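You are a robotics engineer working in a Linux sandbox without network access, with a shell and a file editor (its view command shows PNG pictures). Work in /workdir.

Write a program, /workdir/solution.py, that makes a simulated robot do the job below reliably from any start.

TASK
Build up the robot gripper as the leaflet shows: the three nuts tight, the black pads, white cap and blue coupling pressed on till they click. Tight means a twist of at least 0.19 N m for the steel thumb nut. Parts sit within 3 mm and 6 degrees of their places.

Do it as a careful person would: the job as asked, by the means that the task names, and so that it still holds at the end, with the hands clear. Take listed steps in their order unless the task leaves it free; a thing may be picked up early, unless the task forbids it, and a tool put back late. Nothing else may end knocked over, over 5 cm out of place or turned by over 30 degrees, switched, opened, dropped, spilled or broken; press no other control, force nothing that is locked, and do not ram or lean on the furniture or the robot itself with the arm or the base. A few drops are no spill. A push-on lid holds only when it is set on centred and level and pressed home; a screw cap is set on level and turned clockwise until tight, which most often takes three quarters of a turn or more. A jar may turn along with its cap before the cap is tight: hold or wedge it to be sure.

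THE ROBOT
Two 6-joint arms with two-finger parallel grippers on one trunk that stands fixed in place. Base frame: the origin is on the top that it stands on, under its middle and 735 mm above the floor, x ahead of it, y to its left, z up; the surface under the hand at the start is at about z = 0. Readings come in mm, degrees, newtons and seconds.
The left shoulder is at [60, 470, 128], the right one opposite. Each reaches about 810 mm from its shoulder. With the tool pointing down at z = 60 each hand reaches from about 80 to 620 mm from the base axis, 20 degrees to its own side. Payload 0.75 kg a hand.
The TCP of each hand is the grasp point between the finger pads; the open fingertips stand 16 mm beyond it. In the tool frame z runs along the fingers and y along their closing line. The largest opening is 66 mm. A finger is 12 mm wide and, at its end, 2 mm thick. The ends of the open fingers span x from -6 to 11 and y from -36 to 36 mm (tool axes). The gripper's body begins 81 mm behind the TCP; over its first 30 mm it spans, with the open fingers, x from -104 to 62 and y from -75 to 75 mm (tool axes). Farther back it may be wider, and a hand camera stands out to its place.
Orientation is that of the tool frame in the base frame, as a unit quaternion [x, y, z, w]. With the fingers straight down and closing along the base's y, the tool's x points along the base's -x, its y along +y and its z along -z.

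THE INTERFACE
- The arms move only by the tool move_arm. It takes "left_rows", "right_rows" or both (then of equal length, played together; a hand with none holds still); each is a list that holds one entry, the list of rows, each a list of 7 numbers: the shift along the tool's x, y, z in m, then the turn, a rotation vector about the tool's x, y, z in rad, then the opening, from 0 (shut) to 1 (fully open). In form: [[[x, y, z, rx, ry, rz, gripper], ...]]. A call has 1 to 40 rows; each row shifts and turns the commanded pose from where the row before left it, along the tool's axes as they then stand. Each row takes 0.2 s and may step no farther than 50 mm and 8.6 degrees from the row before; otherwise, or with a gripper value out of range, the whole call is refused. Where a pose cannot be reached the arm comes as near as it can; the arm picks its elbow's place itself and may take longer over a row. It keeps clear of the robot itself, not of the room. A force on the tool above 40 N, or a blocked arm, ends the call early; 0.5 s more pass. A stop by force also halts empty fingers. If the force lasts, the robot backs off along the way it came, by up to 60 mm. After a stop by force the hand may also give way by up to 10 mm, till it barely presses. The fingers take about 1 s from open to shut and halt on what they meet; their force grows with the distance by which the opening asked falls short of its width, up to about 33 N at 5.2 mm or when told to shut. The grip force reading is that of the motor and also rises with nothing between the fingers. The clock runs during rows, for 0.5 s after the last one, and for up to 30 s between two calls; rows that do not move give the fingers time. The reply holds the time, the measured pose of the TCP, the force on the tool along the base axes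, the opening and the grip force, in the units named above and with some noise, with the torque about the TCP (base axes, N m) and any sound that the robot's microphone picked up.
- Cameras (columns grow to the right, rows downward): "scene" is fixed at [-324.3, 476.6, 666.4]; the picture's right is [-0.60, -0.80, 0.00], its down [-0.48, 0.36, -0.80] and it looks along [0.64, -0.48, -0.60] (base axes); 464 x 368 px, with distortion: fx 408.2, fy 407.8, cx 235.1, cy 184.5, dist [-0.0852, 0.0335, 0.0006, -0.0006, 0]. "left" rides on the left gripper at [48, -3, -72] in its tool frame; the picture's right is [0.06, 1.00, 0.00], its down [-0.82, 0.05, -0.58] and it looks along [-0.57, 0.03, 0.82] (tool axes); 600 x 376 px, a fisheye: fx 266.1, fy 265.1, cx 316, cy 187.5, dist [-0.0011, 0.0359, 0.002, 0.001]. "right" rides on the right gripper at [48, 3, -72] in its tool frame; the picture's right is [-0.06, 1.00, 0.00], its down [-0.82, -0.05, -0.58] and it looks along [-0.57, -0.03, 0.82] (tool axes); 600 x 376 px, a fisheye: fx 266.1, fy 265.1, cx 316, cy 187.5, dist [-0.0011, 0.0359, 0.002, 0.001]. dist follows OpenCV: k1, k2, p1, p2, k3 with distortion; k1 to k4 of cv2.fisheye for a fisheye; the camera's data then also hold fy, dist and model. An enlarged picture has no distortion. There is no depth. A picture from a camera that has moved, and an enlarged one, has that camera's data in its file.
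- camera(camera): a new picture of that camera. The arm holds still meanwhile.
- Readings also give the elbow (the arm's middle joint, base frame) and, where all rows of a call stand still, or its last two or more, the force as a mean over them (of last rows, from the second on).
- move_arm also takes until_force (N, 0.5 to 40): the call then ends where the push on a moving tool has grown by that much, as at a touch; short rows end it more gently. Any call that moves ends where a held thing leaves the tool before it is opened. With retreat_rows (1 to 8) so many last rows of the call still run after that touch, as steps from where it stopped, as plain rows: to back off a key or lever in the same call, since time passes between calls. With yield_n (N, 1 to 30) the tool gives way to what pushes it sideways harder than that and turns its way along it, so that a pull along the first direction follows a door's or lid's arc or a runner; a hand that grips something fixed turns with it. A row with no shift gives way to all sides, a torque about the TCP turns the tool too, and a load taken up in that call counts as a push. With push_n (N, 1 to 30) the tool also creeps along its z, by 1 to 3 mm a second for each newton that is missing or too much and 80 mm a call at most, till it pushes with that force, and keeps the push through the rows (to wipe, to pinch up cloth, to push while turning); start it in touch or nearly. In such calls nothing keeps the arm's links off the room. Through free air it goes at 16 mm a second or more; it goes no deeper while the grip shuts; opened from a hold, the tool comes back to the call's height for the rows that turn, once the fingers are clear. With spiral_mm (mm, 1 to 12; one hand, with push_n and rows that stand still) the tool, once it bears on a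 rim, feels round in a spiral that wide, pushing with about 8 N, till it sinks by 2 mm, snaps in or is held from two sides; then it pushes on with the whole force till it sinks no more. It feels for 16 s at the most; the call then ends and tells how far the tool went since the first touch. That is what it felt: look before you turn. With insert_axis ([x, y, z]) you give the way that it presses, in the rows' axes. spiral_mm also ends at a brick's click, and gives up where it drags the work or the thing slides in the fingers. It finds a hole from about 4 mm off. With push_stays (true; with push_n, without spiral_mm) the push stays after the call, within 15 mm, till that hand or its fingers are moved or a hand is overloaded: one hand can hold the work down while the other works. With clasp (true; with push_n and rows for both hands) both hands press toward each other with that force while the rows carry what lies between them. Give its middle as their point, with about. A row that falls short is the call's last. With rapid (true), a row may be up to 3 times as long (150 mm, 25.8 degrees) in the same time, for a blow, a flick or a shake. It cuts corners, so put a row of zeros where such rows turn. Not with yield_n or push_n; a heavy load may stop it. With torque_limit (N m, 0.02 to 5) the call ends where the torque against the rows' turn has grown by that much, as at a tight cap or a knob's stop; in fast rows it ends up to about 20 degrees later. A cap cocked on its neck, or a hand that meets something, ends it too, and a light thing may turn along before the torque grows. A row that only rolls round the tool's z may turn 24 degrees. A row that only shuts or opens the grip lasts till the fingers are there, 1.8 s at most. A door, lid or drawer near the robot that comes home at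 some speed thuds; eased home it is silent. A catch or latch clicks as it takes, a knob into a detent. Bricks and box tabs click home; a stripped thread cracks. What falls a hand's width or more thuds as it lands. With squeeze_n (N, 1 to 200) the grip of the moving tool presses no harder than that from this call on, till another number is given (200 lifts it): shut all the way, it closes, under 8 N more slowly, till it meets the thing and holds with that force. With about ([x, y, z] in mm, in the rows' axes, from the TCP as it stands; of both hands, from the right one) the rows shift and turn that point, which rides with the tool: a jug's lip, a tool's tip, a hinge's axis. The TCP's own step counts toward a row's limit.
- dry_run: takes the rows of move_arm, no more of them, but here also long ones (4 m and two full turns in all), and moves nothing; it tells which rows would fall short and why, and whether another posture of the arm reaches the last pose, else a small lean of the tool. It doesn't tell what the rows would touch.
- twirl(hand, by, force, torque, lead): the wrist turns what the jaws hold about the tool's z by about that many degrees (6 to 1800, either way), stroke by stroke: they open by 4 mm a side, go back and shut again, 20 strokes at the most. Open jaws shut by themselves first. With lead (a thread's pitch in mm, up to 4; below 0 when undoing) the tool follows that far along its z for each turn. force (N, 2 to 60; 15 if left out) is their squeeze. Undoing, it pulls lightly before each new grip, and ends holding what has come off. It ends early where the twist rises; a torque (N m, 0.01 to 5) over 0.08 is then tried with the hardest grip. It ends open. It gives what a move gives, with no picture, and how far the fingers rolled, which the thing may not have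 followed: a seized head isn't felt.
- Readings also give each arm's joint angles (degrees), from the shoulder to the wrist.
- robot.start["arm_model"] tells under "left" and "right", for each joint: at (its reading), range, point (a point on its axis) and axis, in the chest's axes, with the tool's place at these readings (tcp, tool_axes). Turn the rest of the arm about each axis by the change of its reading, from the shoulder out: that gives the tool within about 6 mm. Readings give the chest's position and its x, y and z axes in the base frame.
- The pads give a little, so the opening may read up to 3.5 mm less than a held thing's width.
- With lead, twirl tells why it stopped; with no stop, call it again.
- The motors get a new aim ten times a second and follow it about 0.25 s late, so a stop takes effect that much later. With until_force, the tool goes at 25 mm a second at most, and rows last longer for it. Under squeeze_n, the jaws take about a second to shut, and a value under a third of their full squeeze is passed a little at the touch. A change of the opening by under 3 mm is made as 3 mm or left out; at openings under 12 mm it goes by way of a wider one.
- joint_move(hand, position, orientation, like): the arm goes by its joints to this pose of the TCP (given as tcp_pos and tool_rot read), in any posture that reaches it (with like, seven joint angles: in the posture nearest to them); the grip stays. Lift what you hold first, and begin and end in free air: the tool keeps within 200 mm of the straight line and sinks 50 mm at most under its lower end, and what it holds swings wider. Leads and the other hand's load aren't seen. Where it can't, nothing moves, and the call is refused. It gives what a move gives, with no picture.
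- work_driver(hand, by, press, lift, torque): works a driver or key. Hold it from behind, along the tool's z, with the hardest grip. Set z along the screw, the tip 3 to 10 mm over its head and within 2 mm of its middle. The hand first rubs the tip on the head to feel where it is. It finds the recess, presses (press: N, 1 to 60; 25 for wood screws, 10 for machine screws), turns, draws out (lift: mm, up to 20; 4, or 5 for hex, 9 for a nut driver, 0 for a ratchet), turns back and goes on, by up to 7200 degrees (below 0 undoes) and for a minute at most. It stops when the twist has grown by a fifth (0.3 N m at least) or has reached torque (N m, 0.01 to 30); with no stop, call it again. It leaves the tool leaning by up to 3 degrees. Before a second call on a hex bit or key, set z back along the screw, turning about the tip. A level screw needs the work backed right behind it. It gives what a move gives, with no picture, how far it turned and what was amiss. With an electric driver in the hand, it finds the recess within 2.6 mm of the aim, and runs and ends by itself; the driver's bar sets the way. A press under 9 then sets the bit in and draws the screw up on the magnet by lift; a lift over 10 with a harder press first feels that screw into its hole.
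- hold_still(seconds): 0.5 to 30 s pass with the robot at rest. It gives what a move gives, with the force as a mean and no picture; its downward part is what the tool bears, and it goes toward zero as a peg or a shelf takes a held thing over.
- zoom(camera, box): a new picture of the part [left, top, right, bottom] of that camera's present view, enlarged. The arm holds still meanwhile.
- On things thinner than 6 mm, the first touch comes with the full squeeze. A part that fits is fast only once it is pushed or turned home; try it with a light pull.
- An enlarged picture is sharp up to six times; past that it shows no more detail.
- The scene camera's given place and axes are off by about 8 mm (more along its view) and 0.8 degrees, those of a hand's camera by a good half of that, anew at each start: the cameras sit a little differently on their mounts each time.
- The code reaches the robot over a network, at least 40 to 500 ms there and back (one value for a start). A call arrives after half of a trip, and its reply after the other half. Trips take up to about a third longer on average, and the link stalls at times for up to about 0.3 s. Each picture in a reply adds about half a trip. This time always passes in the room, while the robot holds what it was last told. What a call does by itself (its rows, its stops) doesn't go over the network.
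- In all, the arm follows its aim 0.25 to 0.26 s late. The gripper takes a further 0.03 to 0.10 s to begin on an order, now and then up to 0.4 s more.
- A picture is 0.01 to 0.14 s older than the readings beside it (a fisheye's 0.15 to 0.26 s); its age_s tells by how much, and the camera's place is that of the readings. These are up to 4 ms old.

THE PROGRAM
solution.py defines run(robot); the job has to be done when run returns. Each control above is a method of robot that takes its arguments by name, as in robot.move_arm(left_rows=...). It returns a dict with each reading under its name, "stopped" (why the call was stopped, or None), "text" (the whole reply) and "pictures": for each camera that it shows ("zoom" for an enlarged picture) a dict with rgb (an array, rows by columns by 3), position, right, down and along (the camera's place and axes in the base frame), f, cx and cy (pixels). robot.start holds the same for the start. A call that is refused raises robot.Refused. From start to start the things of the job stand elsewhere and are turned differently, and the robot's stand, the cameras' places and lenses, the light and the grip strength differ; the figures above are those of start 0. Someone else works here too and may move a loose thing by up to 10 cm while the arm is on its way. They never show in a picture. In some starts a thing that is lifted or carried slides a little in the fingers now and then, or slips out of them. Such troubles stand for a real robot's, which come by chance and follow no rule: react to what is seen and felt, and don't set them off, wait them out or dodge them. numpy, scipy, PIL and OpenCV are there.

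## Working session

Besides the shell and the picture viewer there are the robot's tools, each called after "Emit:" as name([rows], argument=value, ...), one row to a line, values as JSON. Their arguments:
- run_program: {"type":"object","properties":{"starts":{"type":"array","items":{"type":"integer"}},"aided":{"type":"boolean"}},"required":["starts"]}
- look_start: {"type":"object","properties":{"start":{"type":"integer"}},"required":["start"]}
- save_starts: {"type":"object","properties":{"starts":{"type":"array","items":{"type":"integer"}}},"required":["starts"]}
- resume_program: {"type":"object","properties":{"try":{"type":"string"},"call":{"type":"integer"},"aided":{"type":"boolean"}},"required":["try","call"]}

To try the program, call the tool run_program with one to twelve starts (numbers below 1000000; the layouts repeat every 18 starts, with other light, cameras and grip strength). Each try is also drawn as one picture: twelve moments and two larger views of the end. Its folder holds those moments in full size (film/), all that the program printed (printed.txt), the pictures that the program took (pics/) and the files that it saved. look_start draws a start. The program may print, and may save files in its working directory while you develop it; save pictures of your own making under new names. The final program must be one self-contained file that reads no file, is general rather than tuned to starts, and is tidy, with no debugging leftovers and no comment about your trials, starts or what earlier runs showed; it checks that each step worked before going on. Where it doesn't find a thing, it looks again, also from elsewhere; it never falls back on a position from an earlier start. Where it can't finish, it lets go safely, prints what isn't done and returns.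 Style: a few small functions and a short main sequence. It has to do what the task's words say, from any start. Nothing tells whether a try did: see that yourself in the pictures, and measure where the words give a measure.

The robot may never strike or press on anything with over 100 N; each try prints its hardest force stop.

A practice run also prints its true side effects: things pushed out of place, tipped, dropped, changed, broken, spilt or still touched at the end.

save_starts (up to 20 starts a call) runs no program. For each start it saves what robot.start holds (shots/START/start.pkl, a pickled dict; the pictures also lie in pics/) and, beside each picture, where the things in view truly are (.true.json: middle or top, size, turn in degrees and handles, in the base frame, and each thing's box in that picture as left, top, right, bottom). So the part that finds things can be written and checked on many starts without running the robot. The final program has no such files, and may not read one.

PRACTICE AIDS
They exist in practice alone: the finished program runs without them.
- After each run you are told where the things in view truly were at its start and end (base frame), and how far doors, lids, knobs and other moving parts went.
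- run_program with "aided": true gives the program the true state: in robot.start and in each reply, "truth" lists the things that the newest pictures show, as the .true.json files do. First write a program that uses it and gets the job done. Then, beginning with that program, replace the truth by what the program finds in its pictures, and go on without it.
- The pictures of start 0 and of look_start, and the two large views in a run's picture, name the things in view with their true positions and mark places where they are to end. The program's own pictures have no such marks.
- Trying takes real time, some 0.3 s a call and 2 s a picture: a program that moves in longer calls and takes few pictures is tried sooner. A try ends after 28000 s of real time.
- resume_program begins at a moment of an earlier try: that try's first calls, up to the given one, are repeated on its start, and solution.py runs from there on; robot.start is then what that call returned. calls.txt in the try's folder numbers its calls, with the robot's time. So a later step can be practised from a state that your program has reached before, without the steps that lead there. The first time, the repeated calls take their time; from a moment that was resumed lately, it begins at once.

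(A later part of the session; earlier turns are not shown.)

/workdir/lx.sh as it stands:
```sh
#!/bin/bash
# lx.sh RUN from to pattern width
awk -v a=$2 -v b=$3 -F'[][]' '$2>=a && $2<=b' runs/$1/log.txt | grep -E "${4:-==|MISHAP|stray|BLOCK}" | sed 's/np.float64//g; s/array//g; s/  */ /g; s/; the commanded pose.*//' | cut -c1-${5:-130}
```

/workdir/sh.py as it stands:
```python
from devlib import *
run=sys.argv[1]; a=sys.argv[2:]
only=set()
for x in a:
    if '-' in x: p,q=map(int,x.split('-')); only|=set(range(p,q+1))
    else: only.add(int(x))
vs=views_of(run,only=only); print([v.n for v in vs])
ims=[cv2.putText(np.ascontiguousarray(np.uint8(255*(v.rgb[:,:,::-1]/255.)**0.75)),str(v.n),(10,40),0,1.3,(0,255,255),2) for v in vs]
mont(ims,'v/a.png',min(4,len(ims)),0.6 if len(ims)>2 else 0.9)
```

View /workdir/v/a.png

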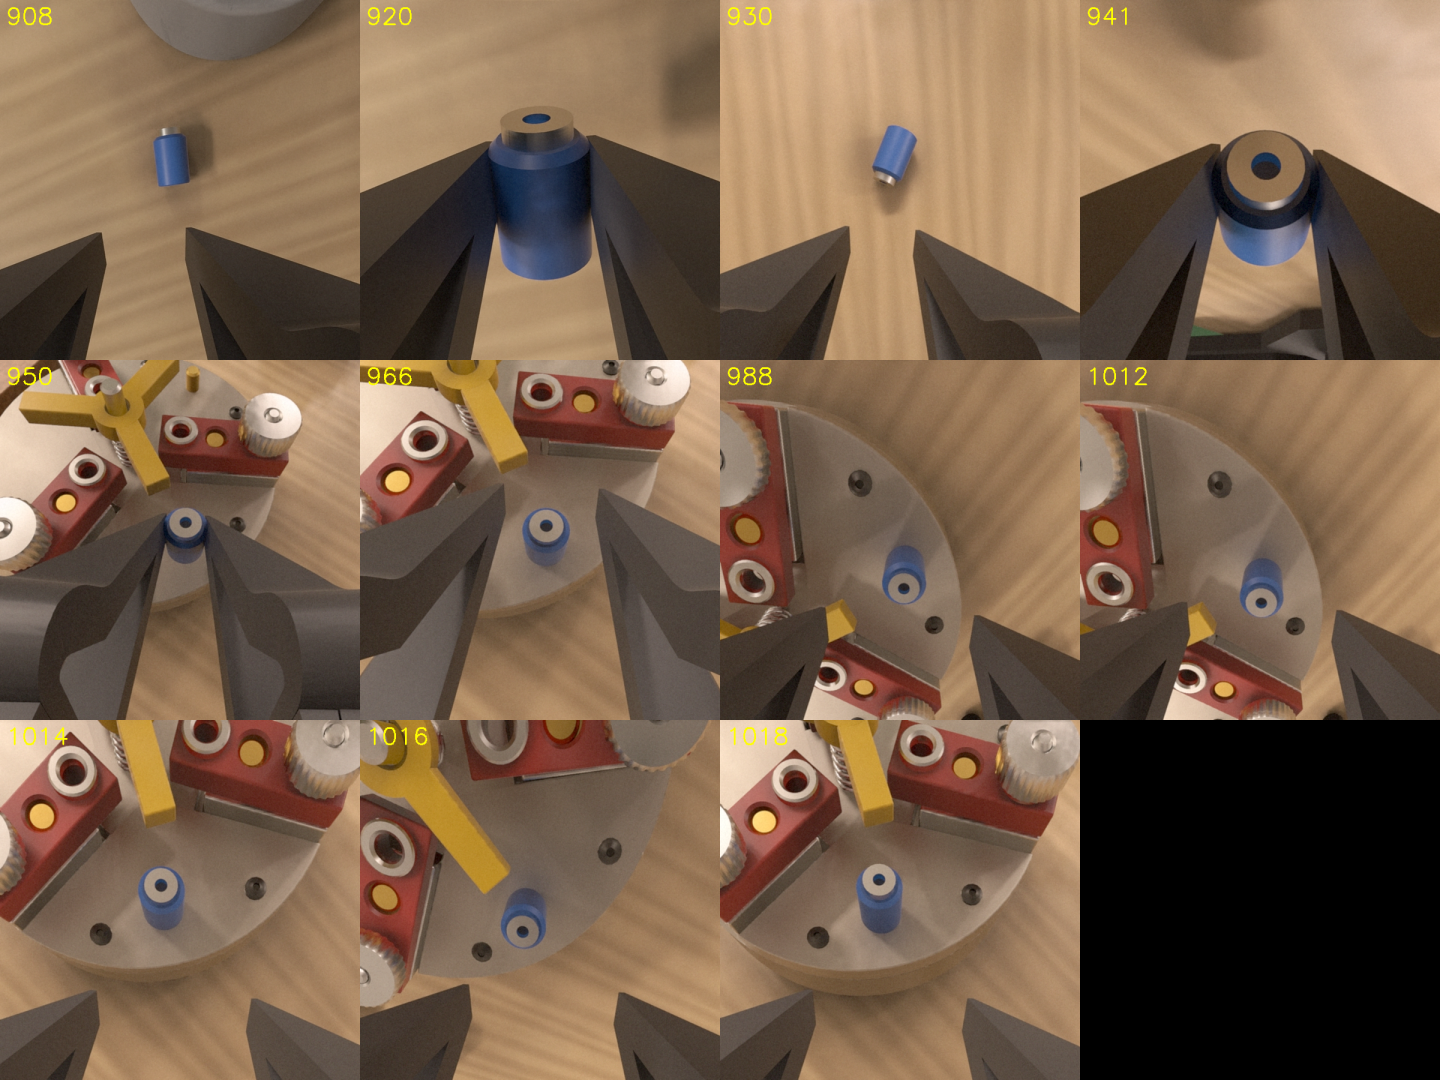

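```bash
cd /workdir && n=$(grep "CHECKPOINT 13 " runs/042_start91/log.txt | sed 's/^\[\([0-9]*\)\].*/\1/'); ./lx.sh 042_start91 $n 1200 "==|MISHAP|seen|BLOCK|record yellow|stray|heard" 170 | head -60
```

```text
[814] == yellow star yellow star left 4 [427.96 301.14 4.41]
[816] seen 1.0 [428.66 300.68 5.51] left cost 4 g0 w10 take 0 tilt 0 open 12 put 3 tilt 0 open 12
[844] record yellow star [ 0.59 0.28 -0. -0. -0. 0.34] 0.86
[844] == blue coupling blue coupling right 79 [ 399.07 -197.38 8.09]
[847] seen 0.79 [ 398.41 -197.02 8.13] right cost 79 g0 w16 take 16 tilt 30 open 12 put 63 tilt 60 open 12
[877] BLOCKED [0. 0.]
[896] TEXT heard: snap
[900] record yellow star [ 0.24 -0.04 0.03 0.02 0. 1.29] 0.89
[900] == white cap white cap right 1 [ 139.52 -221.01 6.72]
[902] seen 0.91 [ 139.7 -220.48 6.73] right cost 1 g0 w17 take 0 tilt 0 open 12 put 1 tilt 0 open 12
[926] TEXT heard: snap
[930] record yellow star [ 0.35 0.31 0. 0. -0.01 0.45] 0.91
[930] == black pad black pad 1 right 95 [ 355.81 -193.4 6.75]
[932] seen 0.85 [ 355.25 -193.63 7.26] right cost 82 g0 w16.5 take 31 tilt 38 open 12 put 51 tilt 52 open 12
[958] TEXT heard: snap
[962] == black pad black pad 3 right 98 [ 196.41 -337.86 7.42]
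[964] seen 0.84 [ 196.19 -337.78 7.63] right cost 93 g0 w16.5 take 64 tilt 52 open 12 put 29 tilt 38 open 12
[989] TEXT heard: snap
[993] == black pad black pad 2 right 137 [ 302.19 -159.73 7.98]
[995] seen 0.64 [ 302.65 -159.47 8.07] right cost 137 g27 w16.5 take 47 tilt 33 open 8 put 63 tilt 60 open 12
[1058] MISHAP the part does not show in its seat
[1066] stray black pad [((0.38), ([252., -30., 86.]), ([-0.99, -0.04, -0.09])), ((0.37), ([256., -31., 86.]), ([-1. , 0.02, -0.01])), ((0.34), ([254., -31., 92.]), ([-1. 
[1110] == black pad None left 297 [268.11 129.57 19.76]
[1113] seen 0.58 [268.11 129.57 19.76] left cost 75 g0 w16.5 take 26 tilt 38 open 12 put 50 tilt 52 open 12
[1131] == black pad black pad 2 left 82 [270. 160. 8.15]
[1133] seen 0.82 [265.93 160.68 7.42] left cost 84 g0 w16.5 take 42 tilt 45 open 12 put 42 tilt 45 open 12
[1160] BLOCKED [0. 0.]
[1175] TEXT heard: snap
```

```bash
cd /workdir && for r in $(ls -d runs/0[23]*_start{9,27,45,63} runs/04*_start81 2>/dev/null); do echo $r; grep -hE "seen .*\[ *17[0-9.]* +-41" $r/log.txt | sed 's/  */ /g' | cut -c1-150 | head -5; done; grep -h "meet the robot" runs/039_*/log.txt runs/04[02]_*/log.txt | wc -l; grep -l "meet the robot" runs/039_*/log.txt runs/04[02]_*/log.txt
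```

```text
runs/028_start9
[660] seen 0.9 [ 171.98 -413.25 7.43] right cost 36 g0 w26 take 21 tilt 30 open 12 put 15 tilt 30 open 12
[675] seen 0.9 [ 175.33 -414.18 7.46] right cost 38 g0 w26 take 23 tilt 30 open 12 put 15 tilt 30 open 12
runs/035_start63
runs/040_start81
[693] seen 0.91 [ 173.1 -412.24 7.72] right cost 107 g0 w26 take 84 tilt 31 open 12 put 23 tilt 31 open 12
[711] seen 0.92 [ 172.67 -412.79 7.28] right cost 120 g14 w26 take 84 tilt 31 open 12 put 23 tilt 31 open 12
[729] seen 0.91 [ 172.95 -412.55 7.49] right cost 118 g14 w26 take 81 tilt 31 open 12 put 23 tilt 31 open 12
[746] seen 0.88 [ 173.24 -412.52 7.52] right cost 116 g14 w26 take 80 tilt 31 open 12 put 23 tilt 31 open 12
runs/042_start81
[633] seen 0.85 [ 173.06 -412.84 7.82] right cost 109 g0 w26 take 84 tilt 31 open 12 put 25 tilt 31 open 12
[645] seen 0.9 [ 172.97 -412.74 7.9 ] right cost 122 g0 w26 take 98 tilt 31 open 12 put 25 tilt 31 open 12
[657] seen 0.9 [ 172.86 -412.43 7.63] right cost 135 g0 w26 take 110 tilt 31 open 8 put 25 tilt 31 open 12
[669] seen 0.92 [ 173.07 -412.42 7.55] right cost 147 g0 w26 take 123 tilt 31 open 12 put 25 tilt 31 open 12
[682] seen 0.91 [ 172.89 -412.72 7.69] right cost 161 g0 w26 take 140 tilt 31 open 8 put 20 tilt 31 open 12
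69
runs/040_start81/log.txt
runs/040_start87/log.txt
runs/042_start81/log.txt
```

```bash
cd /workdir && ./lx.sh 042_start91 995 1068 "." 150 | grep -v "reach\|body" | head -50; python3 sh.py 042_start91 1005-1066;  grep -h "meet the robot" runs/040_start87/log.txt | cut -c1-200 | head -3
```

```text
[995] patch 995 [ 309. -153.] 646 black pad 0.7 0.63 ((0.94), 0.48, 0.89)
[995] patch 995 [ 322. -142.] 62 black pad 0.71 0.92 ((0.92), 0.48, 1.0)
[995] seen 0.64 [ 302.65 -159.47 8.07] right cost 137 g27 w16.5 take 47 tilt 33 open 8 put 63 tilt 60 open 12
[998] closer 0.68 [-0.03 0.31 0.74 -0.13 -0.09 0.23] z -0.7 up [ 0.17 -0.19 0.97]
[1001] shut 15.3 of 16.5 32.8 off [-0.09 -0.04 0.81]
[1004] held [(([-0.13, -0.01, -0.56, 0.01, 0.65, -0. ]), 0.45), (([ 0.73, -0.01, -2.02, 0.15, -3.56, -0.19]), 0.61)]
[1004] CHECKPOINT 18h t 1764.8 2082.1 cpu 294 mem 219 09:11:55
[1007] held [(([ 0.03, 0.07, -0. , -0.08, 0.11, 0.11]), 0.63), (([-0.13, -0.08, 0.51, 0.01, 2.53, 0.01]), 0.56)]
[1008] off [-0.15 2.54 12.38 0.58 0.36 0.08]
[1011] held [(([ 0.03, 0.08, -0.1 , -0.12, 0.06, 0.16]), 0.62), (([ 0.22, -0. , 1.37, 0.04, -8.35, -0.06]), 0.59)]
[1012] off [ 0.5 0.06 1.84 0. 0.1 -0.09]
[1013] lower 6.6 [-0.86 0.11 7.54 0.22 -0.17] [0.0, 1.6, 1.6] False
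[1014] lower 0.5 [-0.38 -0.18 2.65 0.19 0. ] [-0.9, -1.3, 2.0] False
[1015] lower -1.5 [-0.85 -0.06 0.45 0.22 -0.06] [-0.4, -6.7, 2.9] False
[1015] CHECKPOINT 18i t 1764.8 2104.8 cpu 297 mem 219 09:12:22
[1016] push [ 0.43 -0.43 3.54] 111.4 [-1.6, -3.2, 5.9] False
[1017] push [ 0.91 -0. 6.26] 111.1 [-1.3, 1.6, 8.9] False
[1018] push [1.3 0.3 9.17] 111.0 [-0.8, 1.0, 9.4] False
[1019] push [ 1.76 0.26 11.82] 110.7 [0.3, 3.9, 14.0] False
[1020] push [ 2.16 0.18 14.62] 110.5 [-2.1, 0.3, 16.9] False
[1021] push [ 2.56 0.37 17.72] 110.6 [-2.9, -1.3, 18.9] False
[1022] push [ 2.95 0.58 20.62] 110.5 [-2.5, -1.7, 18.7] False
[1023] push [ 3.24 0.91 23.25] 110.1 [-2.4, 1.1, 22.6] False
[1024] push [ 3.53 1.12 26.25] 110.1 [-3.2, -0.6, 25.3] False
[1025] push [ 3.62 1.24 29.17] 110.0 [-4.0, -4.8, 26.8] False
[1029] inspect [ 0.36 -0.71 -1.93 0.79 0.18 0. ] 0.61 0.79 56
[1031] inspect [0.06 0.04 9.69 0.37 0.72 0. ] 0.73 0.84 16
[1038] push [0.29 0.39 0.53] 136.7 [-0.4, 1.4, 5.1] False
[1039] push [0.77 1.39 3.5 ] 136.6 [3.7, 6.1, 11.9] False
[1040] push [0.87 1.69 6.48] 136.6 [1.8, 5.5, 13.2] False
[1041] push [1.16 2.59 9.56] 136.7 [2.0, 5.6, 15.3] False
[1042] push [ 1.25 2.69 12.54] 136.7 [1.5, 4.6, 17.5] False
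[1043] push [ 1.34 3.09 15.52] 136.6 [2.3, 4.1, 19.8] False
[1044] push [ 1.93 3.69 18.3 ] 136.4 [2.6, 4.5, 21.6] False
[1045] push [ 2.22 4.49 21.19] 136.3 [-0.1, -1.2, 21.2] False
[1046] push [ 2.32 4.79 24.08] 136.2 [0.9, 1.2, 24.0] False
[1047] push [ 2.8 6. 27.05] 136.2 [3.7, 5.8, 28.3] False
[1048] push [ 3.38 7.2 30.03] 136.2 [3.5, 6.7, 29.8] False
[1052] inspect [-1.36 1.53 6.13 -1.02 -1.83 0.03] 0.42 0.52 14
[1054] inspect [-0.34 -0.44 0.11 -0.06 -0.13 -0. ] 0.17 0.48 16
[1056] inspect [ 0.27 0.08 -1.48 -0.29 0.26 0. ] 0.33 0.55 15
[1058] inspect [ -1.36 -1.43 -17.51 2.55 -2.58 -0. ] 0.81 0.37 23
[1058] MISHAP the part does not show in its seat
[1066] stray black pad [((0.38), ([252., -30., 86.]), ([-0.99, -0.04, -0.09])), ((0.37), ([256., -31., 86.]), ([-1. , 0.02, -0.01])), ((0.34), ([254.,
[1007, 1008, 1011, 1012, 1029, 1031, 1034, 1052, 1054, 1056, 1058, 1062, 1064, 1066]
[108] TEXT left hand out of reach, approached as far as the arm can: row 1 (row 1: the arm would meet the robot's body; short by 4.0 mm and 0.0 degrees)
```

View /workdir/v/a.png

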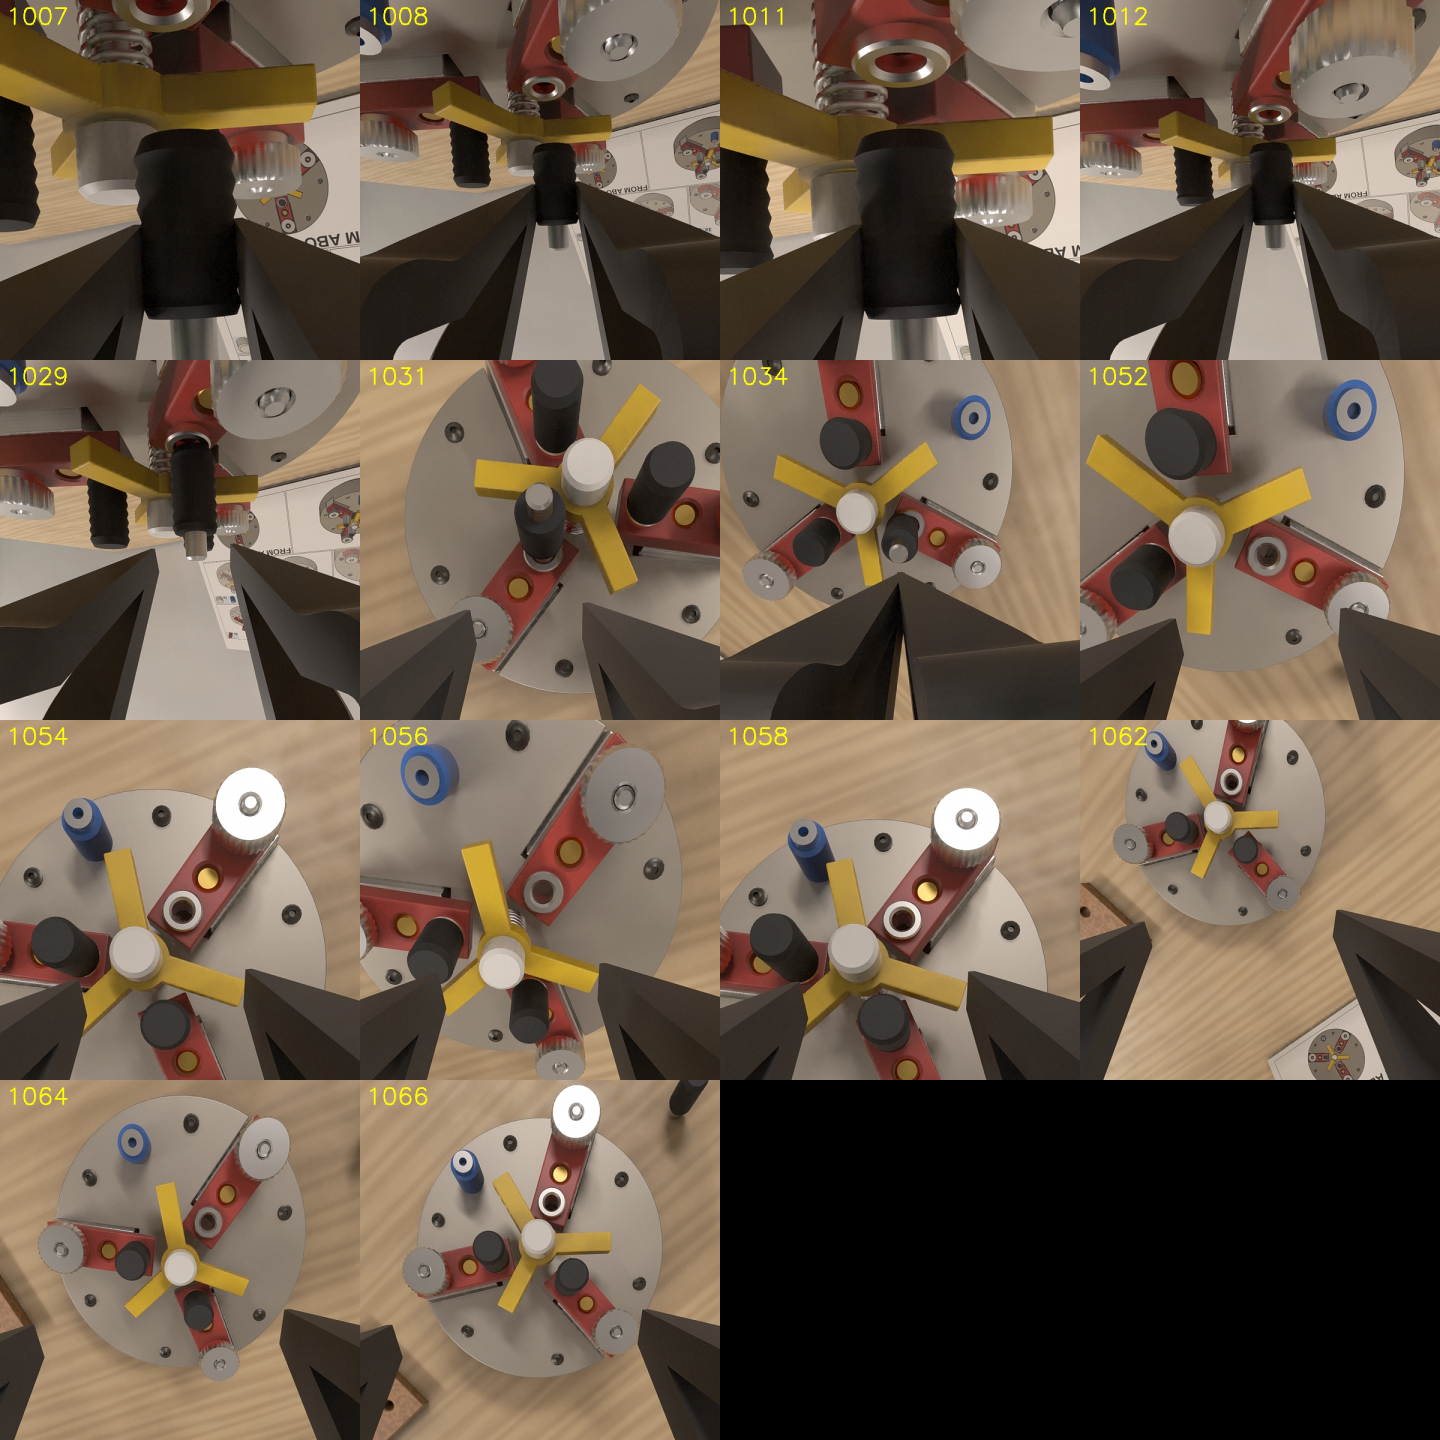

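```bash
cd /workdir && wc -l src/*.py && cat src/0_head.py src/a_geometry.py src/b_shapes.py
```

```text
   12 src/0_head.py
   66 src/a_geometry.py
   84 src/b_shapes.py
  192 src/c_vision.py
  110 src/d_kin.py
  135 src/e_parts.py
  175 src/f_arm.py
  120 src/g_scene.py
  151 src/h_calib.py
  217 src/i_find.py
   90 src/i_strays.py
  126 src/j_plan.py
  258 src/k_handle.py
   96 src/l_fasten.py
  144 src/m_main.py
 1976 total
import collections
import contextlib
import functools
import itertools

import cv2
import numpy as np
from scipy.optimize import least_squares
from scipy.spatial import ConvexHull
from scipy.spatial.transform import Rotation


# ---------------------------------------------------------------- geometry
# Lengths are in mm and angles in degrees; a pose is a 4 x 4 matrix.

def unit(v):
    v = np.asarray(v, float)
    return v / (np.linalg.norm(v, axis=-1, keepdims=True) + 1e-12)


def turn(vector):
    pose = np.eye(4)
    pose[:3, :3] = cv2.Rodrigues(np.radians(np.asarray(vector, float)))[0]
    return pose


def rx(angle):
    return turn([angle, 0, 0])


def ry(angle):
    return turn([0, angle, 0])


def rz(angle):
    return turn([0, 0, angle])


def shift(x=0.0, y=0.0, z=0.0):
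    pose = np.eye(4)
    pose[:3, 3] = x, y, z
    return pose


def nudge(six):
    """The pose that a shift and a rotation vector make."""
    pose = turn(six[3:])
    pose[:3, 3] = six[:3]
    return pose


def six_of(pose):
    return np.r_[pose[:3, 3], Rotation.from_matrix(pose[:3, :3]).as_rotvec(degrees=True)]


def inv(pose):
    out = np.eye(4)
    out[:3, :3] = pose[:3, :3].T
    out[:3, 3] = -pose[:3, :3].T @ pose[:3, 3]
    return out


def apply(pose, points):
    return np.asarray(points, float) @ pose[:3, :3].T + pose[:3, 3]


def yaw_of(pose):
    return np.degrees(np.arctan2(pose[1, 0], pose[0, 0]))


def angle_between(a, b):
    return np.degrees(np.arccos(np.clip(unit(a) @ unit(b), -1, 1)))


def distance(a, b):
    return np.linalg.norm(a[:3, 3] - b[:3, 3])


# ---------------------------------------------------------------- shapes

class Shape:
    """Edges to look for in pictures, and convex solids that hide things or stand in the way."""

    def __init__(self, pitch=1.0):
        self.pitch = pitch
        self.points, self.tangents = np.zeros((0, 3)), np.zeros((0, 3))
        self.solids, self.corners, self.rods, self.radius = [], [], [], 0.0

    def add(self, points, tangents):
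        self.points = np.vstack([self.points, points])
        self.tangents = np.vstack([self.tangents, tangents])
        return self

    def line(self, a, b):
        a, b = np.array(a, float), np.array(b, float)
        count = max(2, int(np.linalg.norm(b - a) / self.pitch))
        share = (np.arange(count)[:, None] + 1) / (count + 1)
        return self.add(a + share * (b - a), np.tile(unit(b - a), (count, 1)))

    def path(self, corners, z, pose=np.eye(4)):
        corners = apply(pose, [(x, y, z) for x, y in corners])
        for a, b in zip(corners, corners[1:]):
            self.line(a, b)
        return self

    def ring(self, radius, z, x=0.0, y=0.0, first=0.0, last=360.0):
        count = max(12, int(np.radians(last - first) * radius / self.pitch))
        a = np.radians(first + (np.arange(count) + 0.5) * (last - first) / count)
        return self.add(np.c_[x + radius * np.cos(a), y + radius * np.sin(a), np.full(count, z)],
                        np.c_[-np.sin(a), np.cos(a), np.zeros(count)])

    def hull(self, corners):
        planes = np.unique(ConvexHull(corners).equations.round(5), axis=0)
        self.solids.append(planes * [1, 1, 1, -1])
        self.corners.append(np.array(corners, float))
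        self.radius = max(self.radius, np.linalg.norm(corners, axis=1).max())
        return self

    def block(self, xs, ys, zs, pose=np.eye(4)):
        return self.hull(apply(pose, list(itertools.product(xs, ys, zs))))

    def box(self, xs, ys, zs):
        rim = [(xs[i], ys[j]) for i, j in ((0, 0), (1, 0), (1, 1), (0, 1), (0, 0))]
        for x, y in rim[:4]:
            self.line((x, y, zs[0]), (x, y, zs[1]))
        return self.path(rim, zs[0]).path(rim, zs[1]).block(xs, ys, zs)

    def drum(self, radius, low, high, x=0.0, y=0.0):
        a = np.radians(np.arange(0, 360, 15))
        return self.hull([(x + radius * np.cos(b), y + radius * np.sin(b), z) for b in a for z in (low, high)])

    def rod(self, radius, low, high, x=0.0, y=0.0):
        """A drum whose two sides show as edges."""
        self.rods.append((radius, low, high, x, y))
        return self.drum(radius, low, high, x, y)

    def join(self, other, pose):
        """Take in another shape that stands upright at that pose."""
        for corners in other.corners:
            self.hull(apply(pose, corners))
        self.rods += [(r, low + pose[2, 3], high + pose[2, 3], *apply(pose, [x, y, 0])[:2])
                      for r, low, high, x, y in other.rods]
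        every = round(self.pitch / other.pitch)
        return self.add(apply(pose, other.points[::every]), other.tangents[::every] @ pose[:3, :3].T)

    def edges_from(self, eye):
        points, tangents = [self.points], [self.tangents]
        for radius, low, high, x, y in self.rods:
            count = max(2, int((high - low) / self.pitch))
            z = low + (np.arange(count) + 0.5) * (high - low) / count
            off = max(np.hypot(eye[0] - x, eye[1] - y), radius + 0.01)
            for side in (-1, 1):
                a = np.arctan2(eye[1] - y, eye[0] - x) + side * np.arccos(radius / off)
                points.append(np.c_[0 * z + x + radius * np.cos(a), 0 * z + y + radius * np.sin(a), z])
                tangents.append(np.tile([0.0, 0.0, 1.0], (count, 1)))
        return np.vstack(points), np.vstack(tangents)

    def gaps(self, points):
        """For each point, a lower bound of its distance from the solids."""
        return np.min([(points @ planes[:, :3].T - planes[:, 3]).max(1) for planes in self.solids], 0)
```

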